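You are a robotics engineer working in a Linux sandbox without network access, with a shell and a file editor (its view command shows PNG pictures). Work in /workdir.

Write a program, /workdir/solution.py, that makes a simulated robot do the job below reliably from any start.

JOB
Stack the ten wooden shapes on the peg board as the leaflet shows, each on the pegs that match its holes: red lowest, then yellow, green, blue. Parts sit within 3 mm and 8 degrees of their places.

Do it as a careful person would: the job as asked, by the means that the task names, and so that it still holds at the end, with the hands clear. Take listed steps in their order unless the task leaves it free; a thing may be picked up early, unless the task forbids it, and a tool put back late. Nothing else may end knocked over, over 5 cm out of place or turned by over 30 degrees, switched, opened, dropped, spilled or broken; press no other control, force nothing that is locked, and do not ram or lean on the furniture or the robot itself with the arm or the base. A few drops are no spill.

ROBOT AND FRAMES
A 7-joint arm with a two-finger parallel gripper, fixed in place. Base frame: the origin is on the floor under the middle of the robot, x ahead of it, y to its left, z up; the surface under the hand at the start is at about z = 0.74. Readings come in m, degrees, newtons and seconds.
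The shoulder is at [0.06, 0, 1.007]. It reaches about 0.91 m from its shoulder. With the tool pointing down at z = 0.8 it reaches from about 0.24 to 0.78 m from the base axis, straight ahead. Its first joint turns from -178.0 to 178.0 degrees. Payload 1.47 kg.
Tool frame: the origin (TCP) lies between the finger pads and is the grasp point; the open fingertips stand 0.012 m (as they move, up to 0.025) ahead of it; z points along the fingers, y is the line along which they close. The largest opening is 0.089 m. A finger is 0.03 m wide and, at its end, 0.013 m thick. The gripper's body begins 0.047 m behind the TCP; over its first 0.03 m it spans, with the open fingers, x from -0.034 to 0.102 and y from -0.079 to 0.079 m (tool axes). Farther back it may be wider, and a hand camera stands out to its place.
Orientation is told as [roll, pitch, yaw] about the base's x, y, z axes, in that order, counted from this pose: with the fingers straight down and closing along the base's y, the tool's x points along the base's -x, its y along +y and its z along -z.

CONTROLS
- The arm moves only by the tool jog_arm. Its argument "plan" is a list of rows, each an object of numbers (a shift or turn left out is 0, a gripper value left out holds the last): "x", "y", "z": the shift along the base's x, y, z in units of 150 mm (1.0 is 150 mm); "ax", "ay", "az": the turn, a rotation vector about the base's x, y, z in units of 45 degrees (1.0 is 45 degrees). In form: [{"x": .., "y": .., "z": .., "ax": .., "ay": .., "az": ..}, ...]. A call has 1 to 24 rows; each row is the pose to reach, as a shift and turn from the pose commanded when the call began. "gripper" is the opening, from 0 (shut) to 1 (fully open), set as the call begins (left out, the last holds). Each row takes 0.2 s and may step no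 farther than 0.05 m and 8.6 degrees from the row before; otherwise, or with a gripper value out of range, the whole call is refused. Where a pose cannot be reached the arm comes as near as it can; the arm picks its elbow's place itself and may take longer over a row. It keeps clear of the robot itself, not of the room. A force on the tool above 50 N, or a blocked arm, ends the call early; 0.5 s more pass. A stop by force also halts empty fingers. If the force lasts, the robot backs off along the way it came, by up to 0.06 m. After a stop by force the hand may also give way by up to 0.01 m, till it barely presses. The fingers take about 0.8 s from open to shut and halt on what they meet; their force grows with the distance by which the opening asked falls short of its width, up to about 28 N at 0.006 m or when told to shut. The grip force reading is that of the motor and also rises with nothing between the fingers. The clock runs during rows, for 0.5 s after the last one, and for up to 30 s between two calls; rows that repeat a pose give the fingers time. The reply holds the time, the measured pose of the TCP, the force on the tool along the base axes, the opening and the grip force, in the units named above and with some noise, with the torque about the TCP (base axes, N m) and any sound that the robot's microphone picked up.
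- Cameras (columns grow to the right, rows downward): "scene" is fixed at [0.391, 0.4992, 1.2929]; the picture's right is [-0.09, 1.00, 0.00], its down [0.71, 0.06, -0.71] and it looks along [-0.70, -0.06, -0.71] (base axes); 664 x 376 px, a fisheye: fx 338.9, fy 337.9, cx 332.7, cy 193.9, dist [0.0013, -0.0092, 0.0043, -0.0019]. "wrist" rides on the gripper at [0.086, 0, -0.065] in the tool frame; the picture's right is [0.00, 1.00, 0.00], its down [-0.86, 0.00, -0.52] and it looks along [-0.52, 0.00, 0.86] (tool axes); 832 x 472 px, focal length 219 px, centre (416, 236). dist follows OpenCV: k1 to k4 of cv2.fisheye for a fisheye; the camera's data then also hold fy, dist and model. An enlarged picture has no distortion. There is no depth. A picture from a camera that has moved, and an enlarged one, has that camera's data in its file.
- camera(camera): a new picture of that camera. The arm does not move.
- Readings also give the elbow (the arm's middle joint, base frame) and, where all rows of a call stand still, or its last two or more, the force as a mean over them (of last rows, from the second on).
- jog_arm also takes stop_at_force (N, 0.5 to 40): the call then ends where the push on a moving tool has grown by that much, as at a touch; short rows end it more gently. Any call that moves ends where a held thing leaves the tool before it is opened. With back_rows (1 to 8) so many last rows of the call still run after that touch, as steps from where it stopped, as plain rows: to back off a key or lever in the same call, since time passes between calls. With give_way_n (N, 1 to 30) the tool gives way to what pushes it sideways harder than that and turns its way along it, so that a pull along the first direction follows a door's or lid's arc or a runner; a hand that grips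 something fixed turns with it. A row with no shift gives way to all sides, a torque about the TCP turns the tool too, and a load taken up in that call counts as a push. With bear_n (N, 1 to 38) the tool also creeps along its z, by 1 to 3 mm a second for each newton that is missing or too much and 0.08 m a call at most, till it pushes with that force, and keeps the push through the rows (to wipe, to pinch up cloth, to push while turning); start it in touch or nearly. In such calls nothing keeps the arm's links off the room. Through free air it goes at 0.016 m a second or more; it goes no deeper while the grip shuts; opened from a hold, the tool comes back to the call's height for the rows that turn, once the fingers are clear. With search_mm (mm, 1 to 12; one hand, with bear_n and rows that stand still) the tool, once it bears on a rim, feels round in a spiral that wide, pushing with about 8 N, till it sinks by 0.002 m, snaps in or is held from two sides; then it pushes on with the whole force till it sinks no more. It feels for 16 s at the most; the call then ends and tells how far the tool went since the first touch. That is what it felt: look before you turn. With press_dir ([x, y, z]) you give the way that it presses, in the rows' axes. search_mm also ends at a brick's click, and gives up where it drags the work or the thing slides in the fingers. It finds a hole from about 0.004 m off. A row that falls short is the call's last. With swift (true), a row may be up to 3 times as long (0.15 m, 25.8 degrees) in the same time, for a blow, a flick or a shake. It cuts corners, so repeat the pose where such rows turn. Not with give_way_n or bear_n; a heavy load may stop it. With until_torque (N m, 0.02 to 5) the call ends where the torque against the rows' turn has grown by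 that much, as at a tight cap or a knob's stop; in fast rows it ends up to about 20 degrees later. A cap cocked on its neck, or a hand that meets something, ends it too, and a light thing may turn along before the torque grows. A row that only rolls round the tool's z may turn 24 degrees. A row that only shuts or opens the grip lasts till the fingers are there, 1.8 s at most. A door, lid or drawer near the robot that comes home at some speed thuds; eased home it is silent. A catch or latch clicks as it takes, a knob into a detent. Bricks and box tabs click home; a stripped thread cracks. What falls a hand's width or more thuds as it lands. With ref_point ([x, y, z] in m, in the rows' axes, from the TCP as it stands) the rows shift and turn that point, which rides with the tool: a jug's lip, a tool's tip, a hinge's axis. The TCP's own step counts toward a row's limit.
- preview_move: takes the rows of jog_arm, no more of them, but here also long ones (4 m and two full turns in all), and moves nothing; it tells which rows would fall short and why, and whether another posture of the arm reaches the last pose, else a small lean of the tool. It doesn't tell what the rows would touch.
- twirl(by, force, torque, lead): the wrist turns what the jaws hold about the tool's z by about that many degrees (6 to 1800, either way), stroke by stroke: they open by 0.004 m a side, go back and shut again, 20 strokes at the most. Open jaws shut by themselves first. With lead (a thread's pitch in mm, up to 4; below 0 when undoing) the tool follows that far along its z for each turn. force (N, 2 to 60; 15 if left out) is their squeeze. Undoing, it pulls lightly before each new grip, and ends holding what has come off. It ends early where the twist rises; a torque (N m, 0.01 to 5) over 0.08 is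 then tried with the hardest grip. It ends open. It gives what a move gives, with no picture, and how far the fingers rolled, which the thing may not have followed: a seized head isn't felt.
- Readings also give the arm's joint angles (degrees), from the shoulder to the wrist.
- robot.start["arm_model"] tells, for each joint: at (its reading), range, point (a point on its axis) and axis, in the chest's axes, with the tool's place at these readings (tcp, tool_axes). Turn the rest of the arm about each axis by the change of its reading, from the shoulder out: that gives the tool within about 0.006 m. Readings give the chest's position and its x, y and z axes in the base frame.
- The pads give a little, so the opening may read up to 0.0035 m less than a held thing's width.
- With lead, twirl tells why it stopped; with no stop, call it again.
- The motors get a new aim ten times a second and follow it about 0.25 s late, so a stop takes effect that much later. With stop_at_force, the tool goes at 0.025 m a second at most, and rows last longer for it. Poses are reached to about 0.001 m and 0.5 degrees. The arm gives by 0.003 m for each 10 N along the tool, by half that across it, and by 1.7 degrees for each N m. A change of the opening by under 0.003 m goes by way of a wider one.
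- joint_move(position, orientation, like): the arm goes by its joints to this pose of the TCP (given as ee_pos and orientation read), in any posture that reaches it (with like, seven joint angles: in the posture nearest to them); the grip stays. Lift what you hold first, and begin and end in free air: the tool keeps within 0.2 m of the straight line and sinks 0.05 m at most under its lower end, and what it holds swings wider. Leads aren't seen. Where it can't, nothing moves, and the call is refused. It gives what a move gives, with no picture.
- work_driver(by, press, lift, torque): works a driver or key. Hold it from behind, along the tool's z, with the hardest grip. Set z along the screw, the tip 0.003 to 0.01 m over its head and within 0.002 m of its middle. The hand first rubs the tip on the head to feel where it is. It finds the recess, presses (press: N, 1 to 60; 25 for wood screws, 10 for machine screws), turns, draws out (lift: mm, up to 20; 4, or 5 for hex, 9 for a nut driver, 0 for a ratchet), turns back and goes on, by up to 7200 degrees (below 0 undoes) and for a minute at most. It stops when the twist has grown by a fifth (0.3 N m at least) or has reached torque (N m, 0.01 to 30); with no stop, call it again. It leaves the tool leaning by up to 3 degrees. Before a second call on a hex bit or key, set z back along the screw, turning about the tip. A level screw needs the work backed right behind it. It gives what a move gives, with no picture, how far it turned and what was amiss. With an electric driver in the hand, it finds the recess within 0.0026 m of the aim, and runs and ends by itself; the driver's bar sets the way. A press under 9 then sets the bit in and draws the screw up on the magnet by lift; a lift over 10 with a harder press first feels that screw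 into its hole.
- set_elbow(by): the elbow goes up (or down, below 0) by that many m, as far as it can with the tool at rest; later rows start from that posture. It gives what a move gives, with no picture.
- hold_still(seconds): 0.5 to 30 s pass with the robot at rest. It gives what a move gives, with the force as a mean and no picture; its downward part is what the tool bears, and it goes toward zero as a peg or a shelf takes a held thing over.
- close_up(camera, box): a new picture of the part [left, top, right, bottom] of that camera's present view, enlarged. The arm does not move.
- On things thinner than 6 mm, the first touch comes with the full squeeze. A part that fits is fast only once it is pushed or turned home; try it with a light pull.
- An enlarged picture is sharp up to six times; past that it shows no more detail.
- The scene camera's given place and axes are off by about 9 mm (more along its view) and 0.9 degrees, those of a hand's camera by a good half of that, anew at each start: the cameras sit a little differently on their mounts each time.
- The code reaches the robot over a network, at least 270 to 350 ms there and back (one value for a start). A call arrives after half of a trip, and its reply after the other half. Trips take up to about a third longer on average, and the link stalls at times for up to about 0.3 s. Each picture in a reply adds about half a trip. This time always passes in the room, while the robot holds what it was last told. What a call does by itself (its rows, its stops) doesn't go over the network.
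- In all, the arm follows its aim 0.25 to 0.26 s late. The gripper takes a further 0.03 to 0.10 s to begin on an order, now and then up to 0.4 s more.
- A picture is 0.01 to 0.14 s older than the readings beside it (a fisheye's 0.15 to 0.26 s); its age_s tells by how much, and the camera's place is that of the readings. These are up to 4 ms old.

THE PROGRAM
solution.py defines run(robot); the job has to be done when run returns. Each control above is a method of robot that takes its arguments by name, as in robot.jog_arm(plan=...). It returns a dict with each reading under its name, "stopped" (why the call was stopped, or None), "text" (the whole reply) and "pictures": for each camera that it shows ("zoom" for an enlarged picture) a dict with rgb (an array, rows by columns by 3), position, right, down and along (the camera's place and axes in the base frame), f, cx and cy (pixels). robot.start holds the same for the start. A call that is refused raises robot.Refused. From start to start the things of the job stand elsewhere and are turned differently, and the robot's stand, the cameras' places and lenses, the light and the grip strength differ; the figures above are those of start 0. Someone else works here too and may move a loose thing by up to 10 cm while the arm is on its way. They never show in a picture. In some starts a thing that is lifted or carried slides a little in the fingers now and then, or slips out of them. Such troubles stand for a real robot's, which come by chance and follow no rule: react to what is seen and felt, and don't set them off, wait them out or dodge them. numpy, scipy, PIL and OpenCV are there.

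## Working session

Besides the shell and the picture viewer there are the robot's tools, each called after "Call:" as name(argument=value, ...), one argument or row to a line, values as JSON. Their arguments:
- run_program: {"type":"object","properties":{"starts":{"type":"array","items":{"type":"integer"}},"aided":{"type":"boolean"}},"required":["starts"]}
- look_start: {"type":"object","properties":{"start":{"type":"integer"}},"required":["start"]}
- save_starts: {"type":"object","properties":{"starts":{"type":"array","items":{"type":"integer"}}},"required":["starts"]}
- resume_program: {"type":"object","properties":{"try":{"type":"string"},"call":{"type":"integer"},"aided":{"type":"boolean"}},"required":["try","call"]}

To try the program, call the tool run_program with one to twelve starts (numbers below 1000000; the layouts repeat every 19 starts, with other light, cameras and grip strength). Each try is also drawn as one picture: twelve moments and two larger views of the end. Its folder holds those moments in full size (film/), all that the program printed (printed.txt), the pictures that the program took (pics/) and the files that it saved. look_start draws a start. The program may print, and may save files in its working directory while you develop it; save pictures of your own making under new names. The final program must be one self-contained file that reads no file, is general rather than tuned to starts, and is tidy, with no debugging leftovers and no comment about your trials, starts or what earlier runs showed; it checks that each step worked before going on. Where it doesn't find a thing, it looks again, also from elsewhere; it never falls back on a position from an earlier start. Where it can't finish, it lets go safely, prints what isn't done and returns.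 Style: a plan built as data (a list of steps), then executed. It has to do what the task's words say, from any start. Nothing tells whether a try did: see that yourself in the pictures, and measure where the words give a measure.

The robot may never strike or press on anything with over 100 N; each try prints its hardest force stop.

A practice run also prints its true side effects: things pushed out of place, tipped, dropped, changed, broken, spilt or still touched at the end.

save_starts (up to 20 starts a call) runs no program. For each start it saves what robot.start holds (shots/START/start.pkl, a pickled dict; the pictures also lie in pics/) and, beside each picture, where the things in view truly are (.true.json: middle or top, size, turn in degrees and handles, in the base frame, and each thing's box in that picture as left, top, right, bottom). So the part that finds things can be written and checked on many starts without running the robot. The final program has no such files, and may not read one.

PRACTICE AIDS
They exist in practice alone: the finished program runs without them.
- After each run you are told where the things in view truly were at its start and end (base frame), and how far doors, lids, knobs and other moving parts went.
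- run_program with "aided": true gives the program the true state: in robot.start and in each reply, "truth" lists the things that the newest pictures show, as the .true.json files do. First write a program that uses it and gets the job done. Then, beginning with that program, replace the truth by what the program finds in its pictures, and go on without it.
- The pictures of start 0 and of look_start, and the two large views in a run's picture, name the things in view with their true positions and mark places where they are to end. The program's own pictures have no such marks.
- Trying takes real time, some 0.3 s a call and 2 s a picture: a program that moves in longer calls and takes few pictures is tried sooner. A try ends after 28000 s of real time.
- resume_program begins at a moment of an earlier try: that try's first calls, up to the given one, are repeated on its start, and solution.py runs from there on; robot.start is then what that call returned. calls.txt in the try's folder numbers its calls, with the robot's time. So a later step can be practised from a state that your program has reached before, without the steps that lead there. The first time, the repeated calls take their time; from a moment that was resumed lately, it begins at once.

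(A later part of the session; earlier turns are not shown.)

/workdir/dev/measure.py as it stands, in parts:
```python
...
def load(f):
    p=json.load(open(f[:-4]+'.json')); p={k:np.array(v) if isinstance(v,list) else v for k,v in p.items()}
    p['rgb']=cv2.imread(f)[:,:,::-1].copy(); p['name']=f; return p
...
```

Call:
run_program(
  starts=[1070,2071,3072,4073,5074,6075,7076,8077,9078,10079],
)

```text
start 1070: the program ran to its end; ended at 639 s after 303 calls; force stops 0; side effects: none; picture: runs/022_start1070/film.png
truly, at the start (base frame, m): peg board middle [0.208, 0.462, 0.788], turned 121.0 degrees; wooden circle middle [0.41, 0.482, 0.748], turned 74.0 degrees; wooden oblong middle [0.419, 0.238, 0.748], turned 109.0 degrees; wooden oblong middle [0.256, 0.809, 0.748], turned -155.0 degrees; wooden triangle middle [0.593, 0.304, 0.748], turned -64.0 degrees; wooden triangle middle [0.371, 0.687, 0.748], turned 4.0 degrees; wooden triangle middle [0.544, 0.108, 0.748], turned -150.0 degrees; wooden square middle [0.184, 0.708, 0.748], turned -52.0 degrees; wooden square middle [0.701, 0.263, 0.748], turned -87.0 degrees; wooden square middle [0.517, 0.522, 0.748], turned 115.0 degrees; wooden square middle [0.483, 0.416, 0.748], turned 97.0 degrees
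truly, at the end (base frame, m): peg board middle [0.208, 0.462, 0.788], turned 121.0 degrees; wooden circle middle [0.273, 0.353, 0.771], turned 138.0 degrees; wooden oblong middle [0.233, 0.422, 0.771], turned 121.0 degrees; wooden oblong middle [0.231, 0.423, 0.787], turned -59.0 degrees; wooden triangle middle [0.188, 0.5, 0.771], turned 1.0 degrees; wooden triangle middle [0.188, 0.5, 0.787], turned 1.0 degrees; wooden triangle middle [0.193, 0.492, 0.803], turned -119.0 degrees; wooden square middle [0.143, 0.57, 0.771], turned -59.0 degrees; wooden square middle [0.144, 0.57, 0.787], turned -59.0 degrees; wooden square middle [0.144, 0.57, 0.803], turned 121.0 degrees; wooden square middle [0.144, 0.57, 0.819], turned 121.0 degrees
red square: the fingers did not close on it
All ten shapes are stacked.

start 2071: the program ran to its end; ended at 679 s after 331 calls; force stops 0; side effects: none; picture: runs/022_start2071/film.png
truly, at the start (base frame, m): peg board middle [0.315, 0.461, 0.788], turned -49.0 degrees; wooden circle middle [0.223, 0.716, 0.748], turned 93.0 degrees; wooden oblong middle [0.4, 0.577, 0.748], turned 140.0 degrees; wooden oblong middle [0.039, 0.587, 0.748], turned 135.0 degrees; wooden triangle middle [0.319, 0.623, 0.748], turned -133.0 degrees; wooden triangle middle [0.129, 0.678, 0.748], turned 72.0 degrees; wooden triangle middle [0.588, 0.121, 0.748], turned -29.0 degrees; wooden square middle [0.276, 0.814, 0.748], turned -33.0 degrees; wooden square middle [0.521, 0.318, 0.748], turned -71.0 degrees; wooden square middle [0.711, 0.254, 0.748], turned 169.0 degrees; wooden square middle [0.302, 0.317, 0.748], turned -24.0 degrees
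truly, at the end (base frame, m): peg board middle [0.315, 0.461, 0.788], turned -49.0 degrees; wooden circle middle [0.232, 0.555, 0.771], turned 69.0 degrees; wooden oblong middle [0.284, 0.495, 0.771], turned -48.0 degrees; wooden oblong middle [0.284, 0.495, 0.787], turned 132.0 degrees; wooden triangle middle [0.341, 0.426, 0.771], turned -169.0 degrees; wooden triangle middle [0.334, 0.434, 0.787], turned 72.0 degrees; wooden triangle middle [0.344, 0.436, 0.803], turned -48.0 degrees; wooden square middle [0.398, 0.366, 0.771], turned -139.0 degrees; wooden square middle [0.399, 0.366, 0.787], turned -48.0 degrees; wooden square middle [0.398, 0.367, 0.803], turned 131.0 degrees; wooden square middle [0.398, 0.367, 0.819], turned -48.0 degrees; shape stacker leaflet middle [0.588, 0.717, 0.873], turned -47.0 degrees
red oblong: it slipped out of the fingers
yellow oblong: the fingers did not close on it
All ten shapes are stacked.

start 3072: the program ran to its end; ended at 623 s after 295 calls; force stops 0; side effects: none; picture: runs/022_start3072/film.png
truly, at the start (base frame, m): peg board middle [0.119, 0.521, 0.788], turned 149.0 degrees; wooden circle middle [0.41, 0.481, 0.748], turned 35.0 degrees; wooden oblong middle [0.616, 0.37, 0.748], turned -111.0 degrees; wooden oblong middle [0.219, 0.684, 0.748], turned -38.0 degrees; wooden triangle middle [0.579, 0.253, 0.748], turned -68.0 degrees; wooden triangle middle [-0.035, 0.704, 0.748], turned 178.0 degrees; wooden triangle middle [0.52, 0.152, 0.748], turned -145.0 degrees; wooden square middle [0.153, 0.743, 0.748], turned 177.0 degrees; wooden square middle [0.337, 0.369, 0.748], turned 92.0 degrees; wooden square middle [0.512, 0.334, 0.748], turned -62.0 degrees; wooden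 square middle [0.327, 0.595, 0.748], turned 121.0 degrees; pennant middle [0.023, 0.89, 0.783], turned 135.0 degrees; bow deck middle [-0.143, 0.851, 0.752], turned -31.0 degrees
truly, at the end (base frame, m): peg board middle [0.119, 0.52, 0.788], turned 148.0 degrees; wooden circle middle [0.226, 0.454, 0.771], turned 46.0 degrees; wooden oblong middle [0.158, 0.496, 0.771], turned 149.0 degrees; wooden oblong middle [0.158, 0.497, 0.787], turned -31.0 degrees; wooden triangle middle [0.084, 0.545, 0.771], turned 29.0 degrees; wooden triangle middle [0.083, 0.535, 0.787], turned 148.0 degrees; wooden triangle middle [0.093, 0.54, 0.803], turned -92.0 degrees; wooden square middle [0.012, 0.586, 0.771], turned -121.0 degrees; wooden square middle [0.012, 0.586, 0.787], turned 59.0 degrees; wooden square middle [0.011, 0.586, 0.803], turned -32.0 degrees; wooden square middle [0.012, 0.586, 0.819], turned 148.0 degrees
red circle: the fingers did not close on it
All ten shapes are stacked.

start 4073: the program ran to its end; ended at 520 s after 254 calls; force stops 0; side effects: none; picture: runs/022_start4073/film.png
truly, at the start (base frame, m): peg board middle [0.379, 0.26, 0.788], turned 80.0 degrees; wooden circle middle [0.65, 0.441, 0.748], turned -154.0 degrees; wooden oblong middle [0.516, -0.245, 0.748], turned -66.0 degrees; wooden oblong middle [0.561, 0.204, 0.748], turned -126.0 degrees; wooden triangle middle [0.615, 0.328, 0.748], turned -123.0 degrees; wooden triangle middle [0.441, 0.511, 0.748], turned 177.0 degrees; wooden triangle middle [0.495, -0.14, 0.748], turned -3.0 degrees; wooden square middle [0.539, 0.447, 0.748], turned -178.0 degrees; wooden square middle [0.645, -0.031, 0.748], turned 138.0 degrees; wooden square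 middle [0.395, -0.003, 0.748], turned 108.0 degrees; wooden square middle [0.569, 0.109, 0.748], turned -12.0 degrees
truly, at the end (base frame, m): peg board middle [0.379, 0.26, 0.788], turned 80.0 degrees; wooden circle middle [0.355, 0.136, 0.771], turned -144.0 degrees; wooden oblong middle [0.37, 0.215, 0.771], turned -100.0 degrees; wooden oblong middle [0.371, 0.215, 0.787], turned -100.0 degrees; wooden triangle middle [0.388, 0.292, 0.771], turned -160.0 degrees; wooden triangle middle [0.387, 0.291, 0.787], turned -162.0 degrees; wooden triangle middle [0.379, 0.298, 0.803], turned 80.0 degrees; wooden square middle [0.401, 0.383, 0.771], turned -100.0 degrees; wooden square middle [0.402, 0.383, 0.787], turned 80.0 degrees; wooden square middle [0.401, 0.383, 0.803], turned 170.0 degrees; wooden square middle [0.402, 0.383, 0.819], turned 80.0 degrees
All ten shapes are stacked.

start 5074: the program ran to its end; ended at 569 s after 275 calls; force stops 0; side effects: none; picture: runs/022_start5074/film.png
truly, at the start (base frame, m): peg board middle [0.261, 0.409, 0.788], turned 126.0 degrees; wooden circle middle [0.001, 0.698, 0.748], turned -111.0 degrees; wooden oblong middle [0.494, 0.313, 0.748], turned 119.0 degrees; wooden oblong middle [0.329, 0.643, 0.748], turned 173.0 degrees; wooden triangle middle [0.618, 0.222, 0.748], turned 164.0 degrees; wooden triangle middle [0.118, 0.726, 0.748], turned 44.0 degrees; wooden triangle middle [0.569, 0.127, 0.748], turned 75.0 degrees; wooden square middle [-0.061, 0.571, 0.748], turned -176.0 degrees; wooden square middle [0.432, 0.479, 0.748], turned 177.0 degrees; wooden square middle [0.456, 0.07, 0.748], turned 146.0 degrees; wooden square middle [0.405, 0.158, 0.748], turned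 112.0 degrees; shape stacker leaflet middle [0.539, 0.666, 0.873], turned -47.0 degrees
truly, at the end (base frame, m): peg board middle [0.26, 0.407, 0.788], turned 126.0 degrees; wooden circle middle [0.334, 0.305, 0.771], turned -159.0 degrees; wooden oblong middle [0.287, 0.37, 0.771], turned 126.0 degrees; wooden oblong middle [0.287, 0.369, 0.787], turned 126.0 degrees; wooden triangle middle [0.238, 0.444, 0.771], turned 6.0 degrees; wooden triangle middle [0.238, 0.444, 0.787], turned 6.0 degrees; wooden triangle middle [0.233, 0.435, 0.803], turned 126.0 degrees; wooden square middle [0.187, 0.509, 0.771], turned -54.0 degrees; wooden square middle [0.187, 0.509, 0.787], turned 126.0 degrees; wooden square middle [0.187, 0.509, 0.803], turned -144.0 degrees; wooden square middle [0.187, 0.509, 0.819], turned -144.0 degrees
All ten shapes are stacked.

start 6075: the program ran to its end; ended at 642 s after 302 calls; force stops 0; side effects: none; picture: runs/022_start6075/film.png
truly, at the start (base frame, m): peg board middle [0.178, 0.468, 0.788], turned -41.0 degrees; wooden circle middle [0.123, 0.704, 0.748], turned -69.0 degrees; wooden oblong middle [0.364, 0.304, 0.748], turned 161.0 degrees; wooden oblong middle [0.192, 0.815, 0.748], turned -141.0 degrees; wooden triangle middle [0.569, 0.389, 0.748], turned 149.0 degrees; wooden triangle middle [0.014, 0.725, 0.748], turned -55.0 degrees; wooden triangle middle [0.609, 0.235, 0.748], turned -39.0 degrees; wooden square middle [0.305, 0.694, 0.748], turned 171.0 degrees; wooden square middle [0.321, 0.561, 0.748], turned 3.0 degrees; wooden square middle [0.464, 0.326, 0.748], turned 101.0 degrees; wooden square middle [0.224, 0.599, 0.748], turned 113.0 degrees
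truly, at the end (base frame, m): peg board middle [0.178, 0.468, 0.788], turned -41.0 degrees; wooden circle middle [0.084, 0.55, 0.771], turned -85.0 degrees; wooden oblong middle [0.143, 0.498, 0.771], turned 138.0 degrees; wooden oblong middle [0.144, 0.499, 0.787], turned -42.0 degrees; wooden triangle middle [0.211, 0.448, 0.787], turned -42.0 degrees; wooden triangle middle [0.211, 0.447, 0.803], turned -41.0 degrees; wooden square middle [0.272, 0.385, 0.771], turned 138.0 degrees; wooden square middle [0.273, 0.384, 0.787], turned 49.0 degrees; wooden square middle [0.272, 0.385, 0.803], turned 139.0 degrees; wooden square middle [0.273, 0.384, 0.819], turned 138.0 degrees
All ten shapes are stacked.

start 7076: the program ran to its end; ended at 679 s after 328 calls; force stops 0; side effects: none; picture: runs/022_start7076/film.png
truly, at the start (base frame, m): peg board middle [0.186, 0.468, 0.788], turned 130.0 degrees; wooden circle middle [0.032, 0.67, 0.748], turned 151.0 degrees; wooden oblong middle [0.309, 0.275, 0.748], turned 152.0 degrees; wooden oblong middle [0.35, 0.59, 0.748], turned 71.0 degrees; wooden triangle middle [0.379, 0.158, 0.748], turned 101.0 degrees; wooden triangle middle [0.007, 0.78, 0.748], turned 23.0 degrees; wooden triangle middle [0.497, 0.211, 0.748], turned -67.0 degrees; wooden square middle [-0.068, 0.573, 0.748], turned -133.0 degrees; wooden square middle [0.417, 0.384, 0.748], turned -115.0 degrees; wooden square middle [0.545, 0.316, 0.748], turned -38.0 degrees; wooden square middle [0.257, 0.656, 0.748], turned -92.0 degrees; shape stacker leaflet middle [0.534, 0.672, 0.873], turned -43.0 degrees
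truly, at the end (base frame, m): peg board middle [0.185, 0.467, 0.788], turned 130.0 degrees; wooden circle middle [0.265, 0.37, 0.771], turned -175.0 degrees; wooden oblong middle [0.214, 0.432, 0.771], turned 130.0 degrees; wooden oblong middle [0.214, 0.431, 0.787], turned -51.0 degrees; wooden triangle middle [0.156, 0.492, 0.771], turned 129.0 degrees; wooden triangle middle [0.155, 0.492, 0.787], turned 130.0 degrees; wooden triangle middle [0.159, 0.502, 0.803], turned 10.0 degrees; wooden square middle [0.104, 0.563, 0.771], turned -50.0 degrees; wooden square middle [0.104, 0.563, 0.787], turned -50.0 degrees; wooden square middle [0.105, 0.563, 0.803], turned -50.0 degrees; wooden square middle [0.104, 0.563, 0.819], turned -140.0 degrees
yellow triangle: it is not seated
blue square: it slipped out of the fingers
All ten shapes are stacked.

start 8077: the program ran to its end; ended at 578 s after 276 calls; force stops 0; side effects: none; picture: runs/022_start8077/film.png
truly, at the start (base frame, m): peg board middle [0.275, 0.503, 0.788], turned 133.0 degrees; wooden circle middle [0.056, 0.614, 0.748], turned 41.0 degrees; wooden oblong middle [0.452, 0.452, 0.748], turned -136.0 degrees; wooden oblong middle [0.285, 0.748, 0.748], turned 129.0 degrees; wooden triangle middle [0.411, 0.592, 0.748], turned -72.0 degrees; wooden triangle middle [0.031, 0.721, 0.748], turned 78.0 degrees; wooden triangle middle [0.635, 0.284, 0.748], turned -122.0 degrees; wooden square middle [0.3, 0.639, 0.748], turned -51.0 degrees; wooden square middle [0.499, 0.321, 0.748], turned 73.0 degrees; wooden square middle [0.51, 0.531, 0.748], turned -66.0 degrees; wooden square middle [0.153, 0.466, 0.748], turned -174.0 degrees
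truly, at the end (base frame, m): peg board middle [0.275, 0.503, 0.788], turned 133.0 degrees; wooden circle middle [0.36, 0.411, 0.771], turned 63.0 degrees; wooden oblong middle [0.306, 0.468, 0.771], turned -47.0 degrees; wooden oblong middle [0.305, 0.469, 0.787], turned 133.0 degrees; wooden triangle middle [0.255, 0.529, 0.771], turned -107.0 degrees; wooden triangle middle [0.248, 0.536, 0.787], turned 13.0 degrees; wooden triangle middle [0.256, 0.528, 0.803], turned -107.0 degrees; wooden square middle [0.19, 0.596, 0.771], turned -47.0 degrees; wooden square middle [0.19, 0.595, 0.787], turned 133.0 degrees; wooden square middle [0.19, 0.595, 0.803], turned -47.0 degrees; wooden square middle [0.19, 0.595, 0.819], turned 133.0 degrees
All ten shapes are stacked.

start 9078: the program ran to its end; ended at 540 s after 259 calls; force stops 0; side effects: none; picture: runs/022_start9078/film.png
truly, at the start (base frame, m): peg board middle [0.191, 0.417, 0.788], turned -45.0 degrees; wooden circle middle [0.371, 0.618, 0.748], turned -138.0 degrees; wooden oblong middle [0.119, 0.343, 0.748], turned -34.0 degrees; wooden oblong middle [0.372, 0.392, 0.748], turned 4.0 degrees; wooden triangle middle [0.4, 0.235, 0.748], turned -26.0 degrees; wooden triangle middle [0.306, 0.132, 0.748], turned -147.0 degrees; wooden square middle [0.213, 0.568, 0.748], turned 177.0 degrees; wooden square middle [0.586, 0.216, 0.748], turned 112.0 degrees; wooden square middle [0.396, 0.096, 0.748], turned 51.0 degrees; wooden square middle [0.32, 0.463, 0.748], turned -130.0 degrees
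truly, at the end (base frame, m): peg board middle [0.191, 0.417, 0.788], turned -45.0 degrees; wooden circle middle [0.102, 0.506, 0.771], turned 129.0 degrees; wooden oblong middle [0.158, 0.449, 0.771], turned -45.0 degrees; wooden oblong middle [0.159, 0.45, 0.787], turned 134.0 degrees; wooden triangle middle [0.211, 0.392, 0.771], turned 75.0 degrees; wooden triangle middle [0.218, 0.384, 0.787], turned -165.0 degrees; wooden triangle middle [0.222, 0.395, 0.803], turned -45.0 degrees; wooden square middle [0.28, 0.328, 0.771], turned -135.0 degrees; wooden square middle [0.279, 0.328, 0.787], turned 135.0 degrees; wooden square middle [0.279, 0.328, 0.803], turned 135.0 degrees; wooden square middle [0.279, 0.327, 0.819], turned -135.0 degrees
All ten shapes are stacked.

start 10079: the program ran to its end; ended at 617 s after 306 calls; force stops 0; side effects: none; picture: runs/022_start10079/film.png
truly, at the start (base frame, m): peg board middle [0.412, 0.239, 0.788], turned -45.0 degrees; wooden circle middle [0.263, 0.549, 0.748], turned -135.0 degrees; wooden oblong middle [0.408, 0.36, 0.748], turned -141.0 degrees; wooden oblong middle [0.369, 0.694, 0.748], turned 119.0 degrees; wooden triangle middle [0.56, 0.335, 0.748], turned -88.0 degrees; wooden triangle middle [0.122, 0.607, 0.748], turned -144.0 degrees; wooden triangle middle [0.647, 0.092, 0.748], turned 74.0 degrees; wooden square middle [0.366, 0.432, 0.748], turned 16.0 degrees; wooden square middle [0.49, 0.535, 0.748], turned 165.0 degrees; wooden square middle [0.693, 0.22, 0.748], turned 34.0 degrees; wooden square middle [0.232, 0.398, 0.748], turned 39.0 degrees; shape stacker leaflet middle [0.669, 0.591, 0.873], turned -47.0 degrees
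truly, at the end (base frame, m): peg board middle [0.413, 0.239, 0.788], turned -44.0 degrees; wooden circle middle [0.323, 0.326, 0.771], turned -161.0 degrees; wooden oblong middle [0.38, 0.271, 0.771], turned 136.0 degrees; wooden oblong middle [0.38, 0.271, 0.787], turned 136.0 degrees; wooden triangle middle [0.445, 0.217, 0.771], turned -44.0 degrees; wooden triangle middle [0.445, 0.216, 0.787], turned -44.0 degrees; wooden triangle middle [0.434, 0.214, 0.803], turned 76.0 degrees; wooden square middle [0.503, 0.151, 0.771], turned -134.0 degrees; wooden square middle [0.504, 0.151, 0.787], turned 136.0 degrees; wooden square middle [0.503, 0.151, 0.803], turned 46.0 degrees; wooden square middle [0.503, 0.151, 0.819], turned -44.0 degrees
red square: the arm did not get there (stopped in row 5: the force on the tool changed by as much as was asked; the commanded pose now lies on the row's line, as far along as the tool got)
All ten shapes are stacked.
```

```bash
cd /workdir && md5sum solution.py dev/final_candidate.py && wc -l solution.py && ls runs | tail -15 && grep -nE "open\(|pickle|np\.load|imread|truth|imwrite" solution.py
```

```text
5301e1c9d88a60368b8eab6d39a90dc1  solution.py
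5301e1c9d88a60368b8eab6d39a90dc1  dev/final_candidate.py
1485 solution.py
021_start64
021_start65
021_start66
021_start67
021_start68
022_start10079
022_start1070
022_start2071
022_start3072
022_start4073
022_start5074
022_start6075
022_start7076
022_start8077
022_start9078
```

View /workdir/runs/022_start6075/film.png

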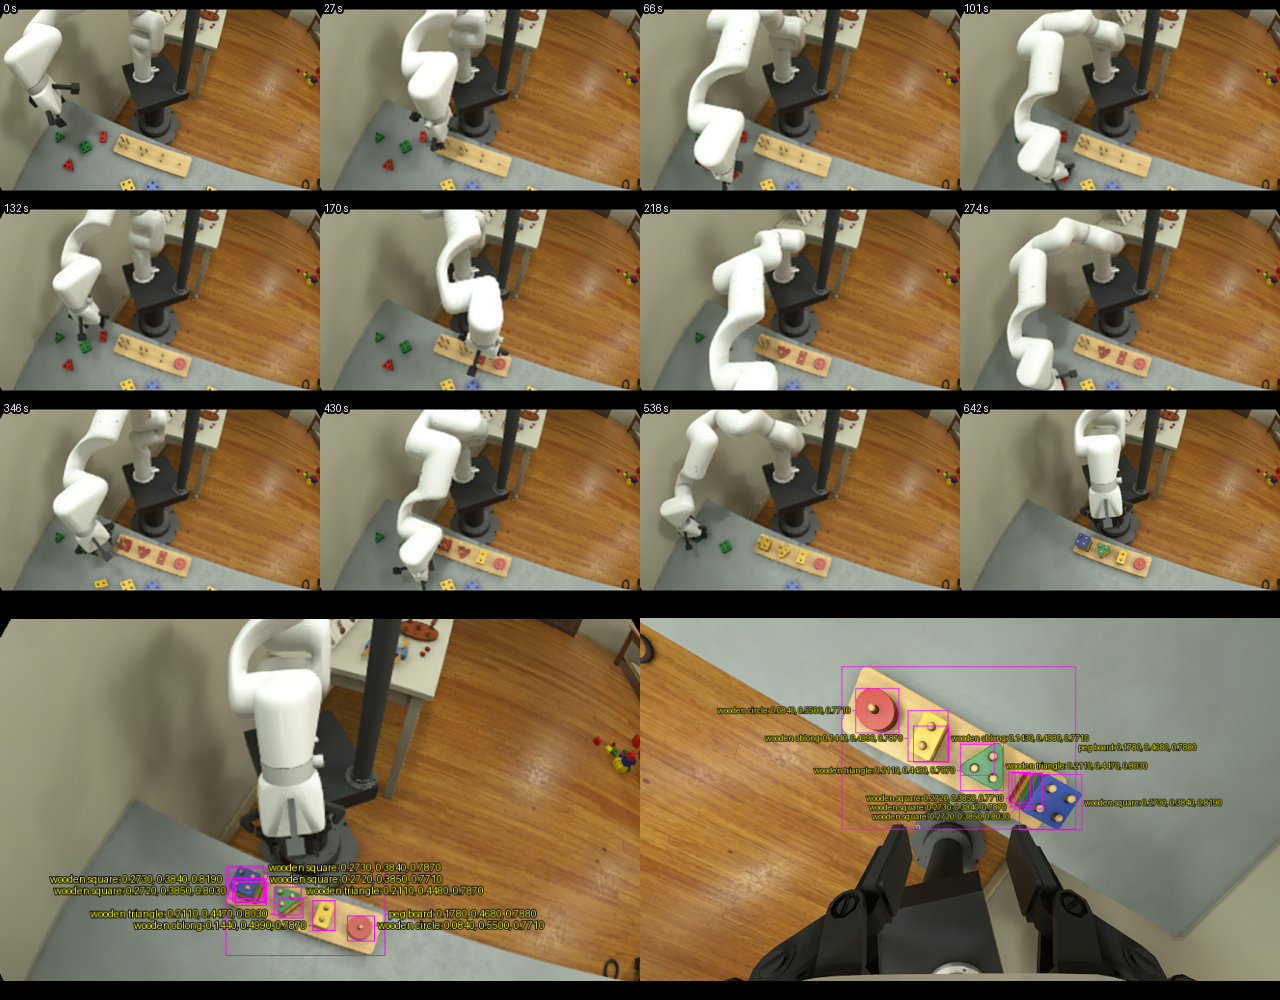

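View /workdir/runs/022_start7076/film.png

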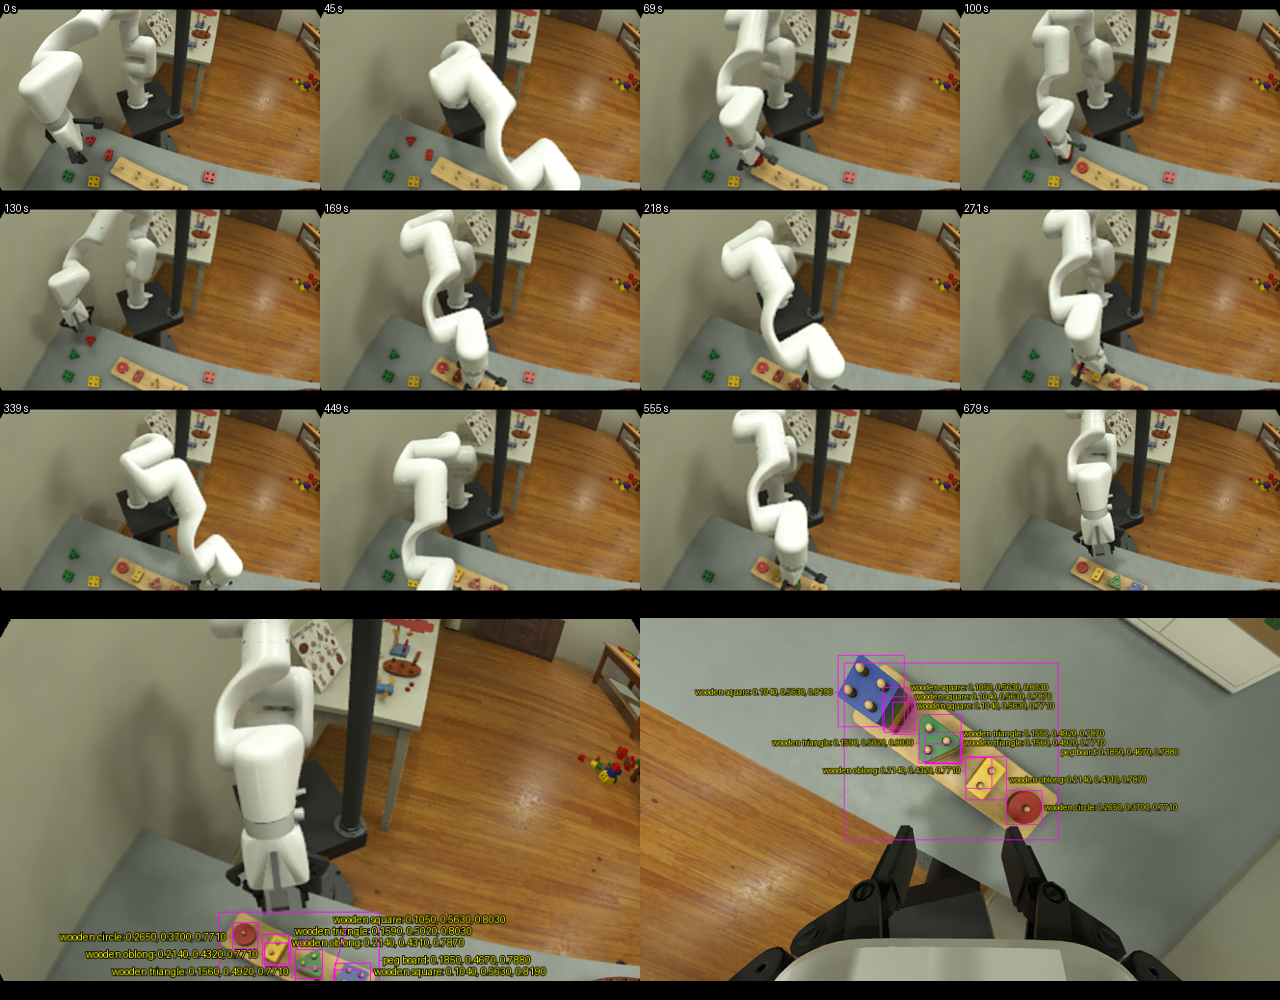

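```bash
cd /workdir && ls runs/022_start7076 runs/022_start7076/film && cat runs/022_start7076/printed.txt && ls runs/022_start7076/pics | tail -8; ls dev; grep -n -iE "triangle" src/*.py | head -20
```

```text
runs/022_start7076:
calls.txt
film
film.png
pics
printed.txt
solution.py

runs/022_start7076/film:
00_0s.png
01_45s.png
02_69s.png
03_100s.png
04_130s.png
05_169s.png
06_218s.png
07_271s.png
08_339s.png
09_449s.png
10_555s.png
11_679s.png
yellow triangle: it is not seated
blue square: it slipped out of the fingers
All ten shapes are stacked.
370_zoom.json
370_zoom.png
371_zoom.json
371_zoom.png
372_zoom.json
372_zoom.png
373_zoom.json
373_zoom.png
a.png
check.py
col.pkl
colstats.py
det_new.pkl
det_new2.pkl
det_old.pkl
dims.json
drop_tail.py
drop_tail2.py
e1.py
e10.py
e2.py
e3.py
e4.py
e5.py
e6.py
e7.py
e8.py
e9.py
ed.py
final_candidate.py
full.py
ins.py
lib.py
m_scene.png
m_wrist.png
measure.py
mkresume.py
mont.py
motion.py
mount0.npy
mount1.npy
mount13.npy
mount15.npy
mount17.npy
mount4.npy
mount6.npy
o2.py
o3.py
o4.py
o5.py
obs0.pkl
obs1.pkl
obs13.pkl
obs15.pkl
obs17.pkl
obs4.pkl
obs6.pkl
off1.py
prof
q1.py
q10.py
q2.py
q3.py
q4.py
q5.py
q6.py
q7.py
q8.py
q9.py
rec.sh
rows.npy
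show.sh
sol_008.py
solution_010.py
src_007
t.py
t1.py
t10.py
t11.py
t12.py
t2.py
t3.py
t4.py
t5.py
t6.py
t7.py
t8.py
t9.py
top.py
v1.py
src/a_geometry.py:170:TRIANGLE = Shape('triangle', *rounded(ring(0.0244, 3), 0.0079, 0.0035), ring(0.015, 3),
src/a_geometry.py:176:SHAPES = (CIRCLE, OBLONG, TRIANGLE, SQUARE)
```

```bash
cd /workdir && ls shots | head -30; f=$(ls shots/0/pics/*.true.json shots/0/*.true.json 2>/dev/null | head -1); echo $f; python3 -c "
import json,sys
d=json.load(open('$f'))
for t in (d if isinstance(d,list) else d.get('things',d)):
    print(t)
"
```

```text
0
1
10
11
12
13
14
15
16
17
18
2
3
4
5
6
7
8
9
shots/0/pics/000_scene.true.json
{'name': 'peg board', 'centre': [0.315, 0.461, 0.788], 'size': [0.34, 0.096, 0.096], 'yaw': -49.0, 'tilt': 0, 'foot_top_z': [0.74, 0.836], 'box': [184, 316, 416, 484]}
{'name': 'wooden circle', 'centre': [0.223, 0.716, 0.748], 'size': [0.052, 0.052, 0.016], 'yaw': 93.0, 'tilt': 0, 'foot_top_z': [0.74, 0.756], 'box': [450, 337, 486, 372]}
{'name': 'wooden oblong', 'centre': [0.4, 0.577, 0.748], 'size': [0.032, 0.056, 0.016], 'yaw': 140.0, 'tilt': 0, 'foot_top_z': [0.74, 0.756], 'box': [362, 440, 409, 480]}
{'name': 'wooden oblong', 'centre': [0.039, 0.587, 0.748], 'size': [0.032, 0.056, 0.016], 'yaw': 135.0, 'tilt': 0, 'foot_top_z': [0.74, 0.756], 'box': [378, 248, 411, 279]}
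{'name': 'wooden triangle', 'centre': [0.319, 0.623, 0.748], 'size': [0.058, 0.053, 0.016], 'yaw': -133.0, 'tilt': 0, 'foot_top_z': [0.74, 0.756], 'box': [401, 387, 443, 425]}
{'name': 'wooden triangle', 'centre': [0.129, 0.678, 0.748], 'size': [0.058, 0.053, 0.016], 'yaw': 72.0, 'tilt': 0, 'foot_top_z': [0.74, 0.756], 'box': [425, 292, 460, 326]}
{'name': 'wooden triangle', 'centre': [0.588, 0.121, 0.748], 'size': [0.058, 0.053, 0.016], 'yaw': -29.0, 'tilt': 0, 'foot_top_z': [0.74, 0.756], 'box': [54, 459, 118, 518]}
{'name': 'wooden square', 'centre': [0.276, 0.814, 0.748], 'size': [0.052, 0.052, 0.016], 'yaw': -33.0, 'tilt': 0, 'foot_top_z': [0.74, 0.756], 'box': [499, 355, 544, 404]}
{'name': 'wooden square', 'centre': [0.521, 0.318, 0.748], 'size': [0.052, 0.052, 0.016], 'yaw': -71.0, 'tilt': 0, 'foot_top_z': [0.74, 0.756], 'box': [170, 481, 229, 530]}
{'name': 'wooden square', 'centre': [0.711, 0.254, 0.748], 'size': [0.052, 0.052, 0.016], 'yaw': 169.0, 'tilt': 0, 'foot_top_z': [0.74, 0.756]}
{'name': 'wooden square', 'centre': [0.302, 0.317, 0.748], 'size': [0.052, 0.052, 0.016], 'yaw': -24.0, 'tilt': 0, 'foot_top_z': [0.74, 0.756], 'box': [198, 359, 249, 406]}
```

```bash
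cd /workdir && python3 -c "
import numpy as np
from PIL import Image
apex=0.0244+0.0079; base=0.0122+0.0079
off=(apex-base)/2
print('box centre offset from centroid',off,'shift for a 120 deg turn',off*3**.5,'listed',np.hypot(.159-.156,.502-.492))
ims=[Image.open(f'runs/022_start7076/pics/{n}_zoom.png').convert('RGB') for n in (370,371,372,373)]
print([i.size for i in ims])
W=Image.new('RGB',(1280,900))
for k,i in enumerate(ims):
    i.thumbnail((640,450)); W.paste(i,((k%2)*640,(k//2)*450))
W.save('dev/end7076.png')
"
```

```text
box centre offset from centroid 0.006100000000000001 shift for a 120 deg turn 0.010565509926170153 listed 0.01044030650891056
[(832, 472), (832, 472), (832, 472), (832, 472)]
```

View /workdir/dev/end7076.png

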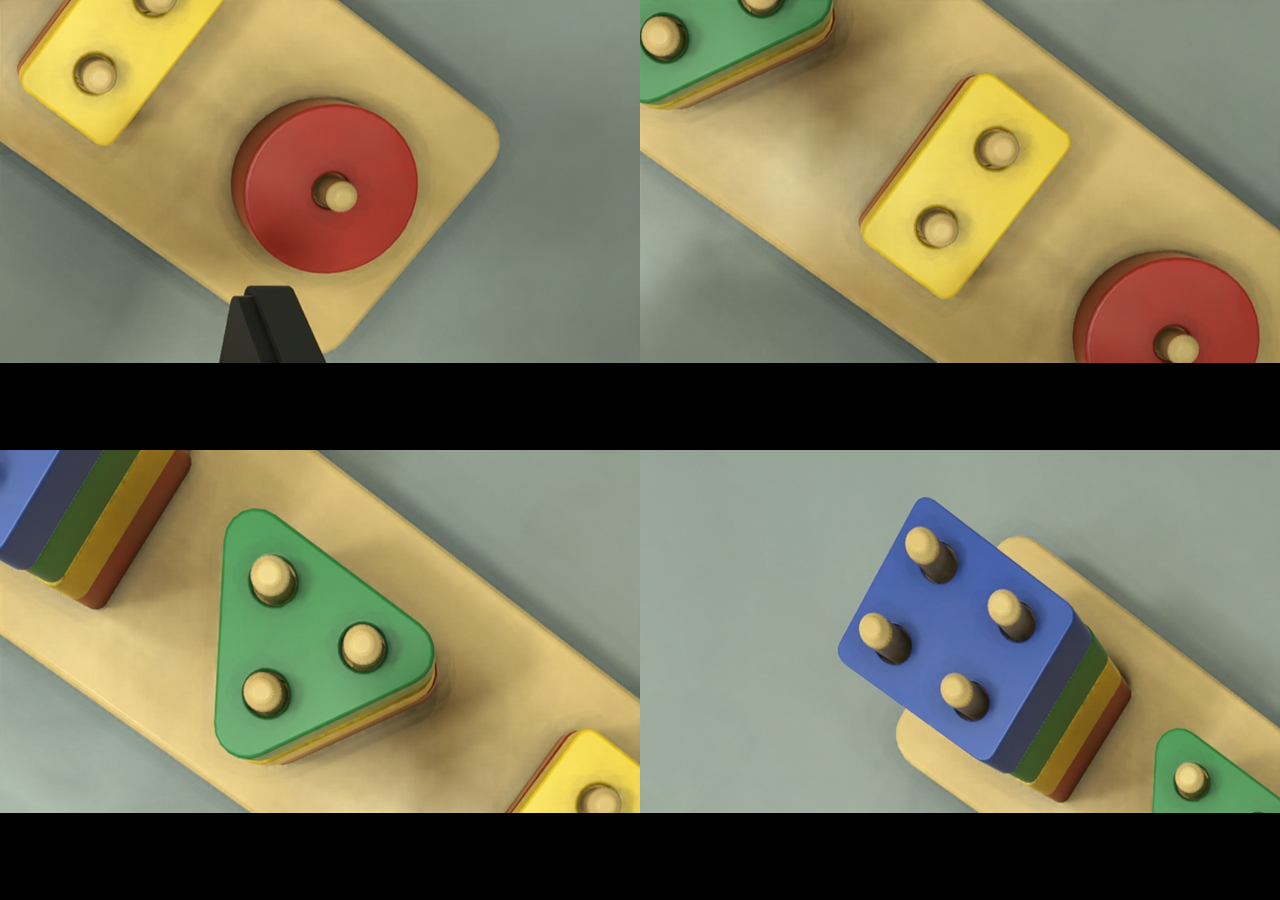

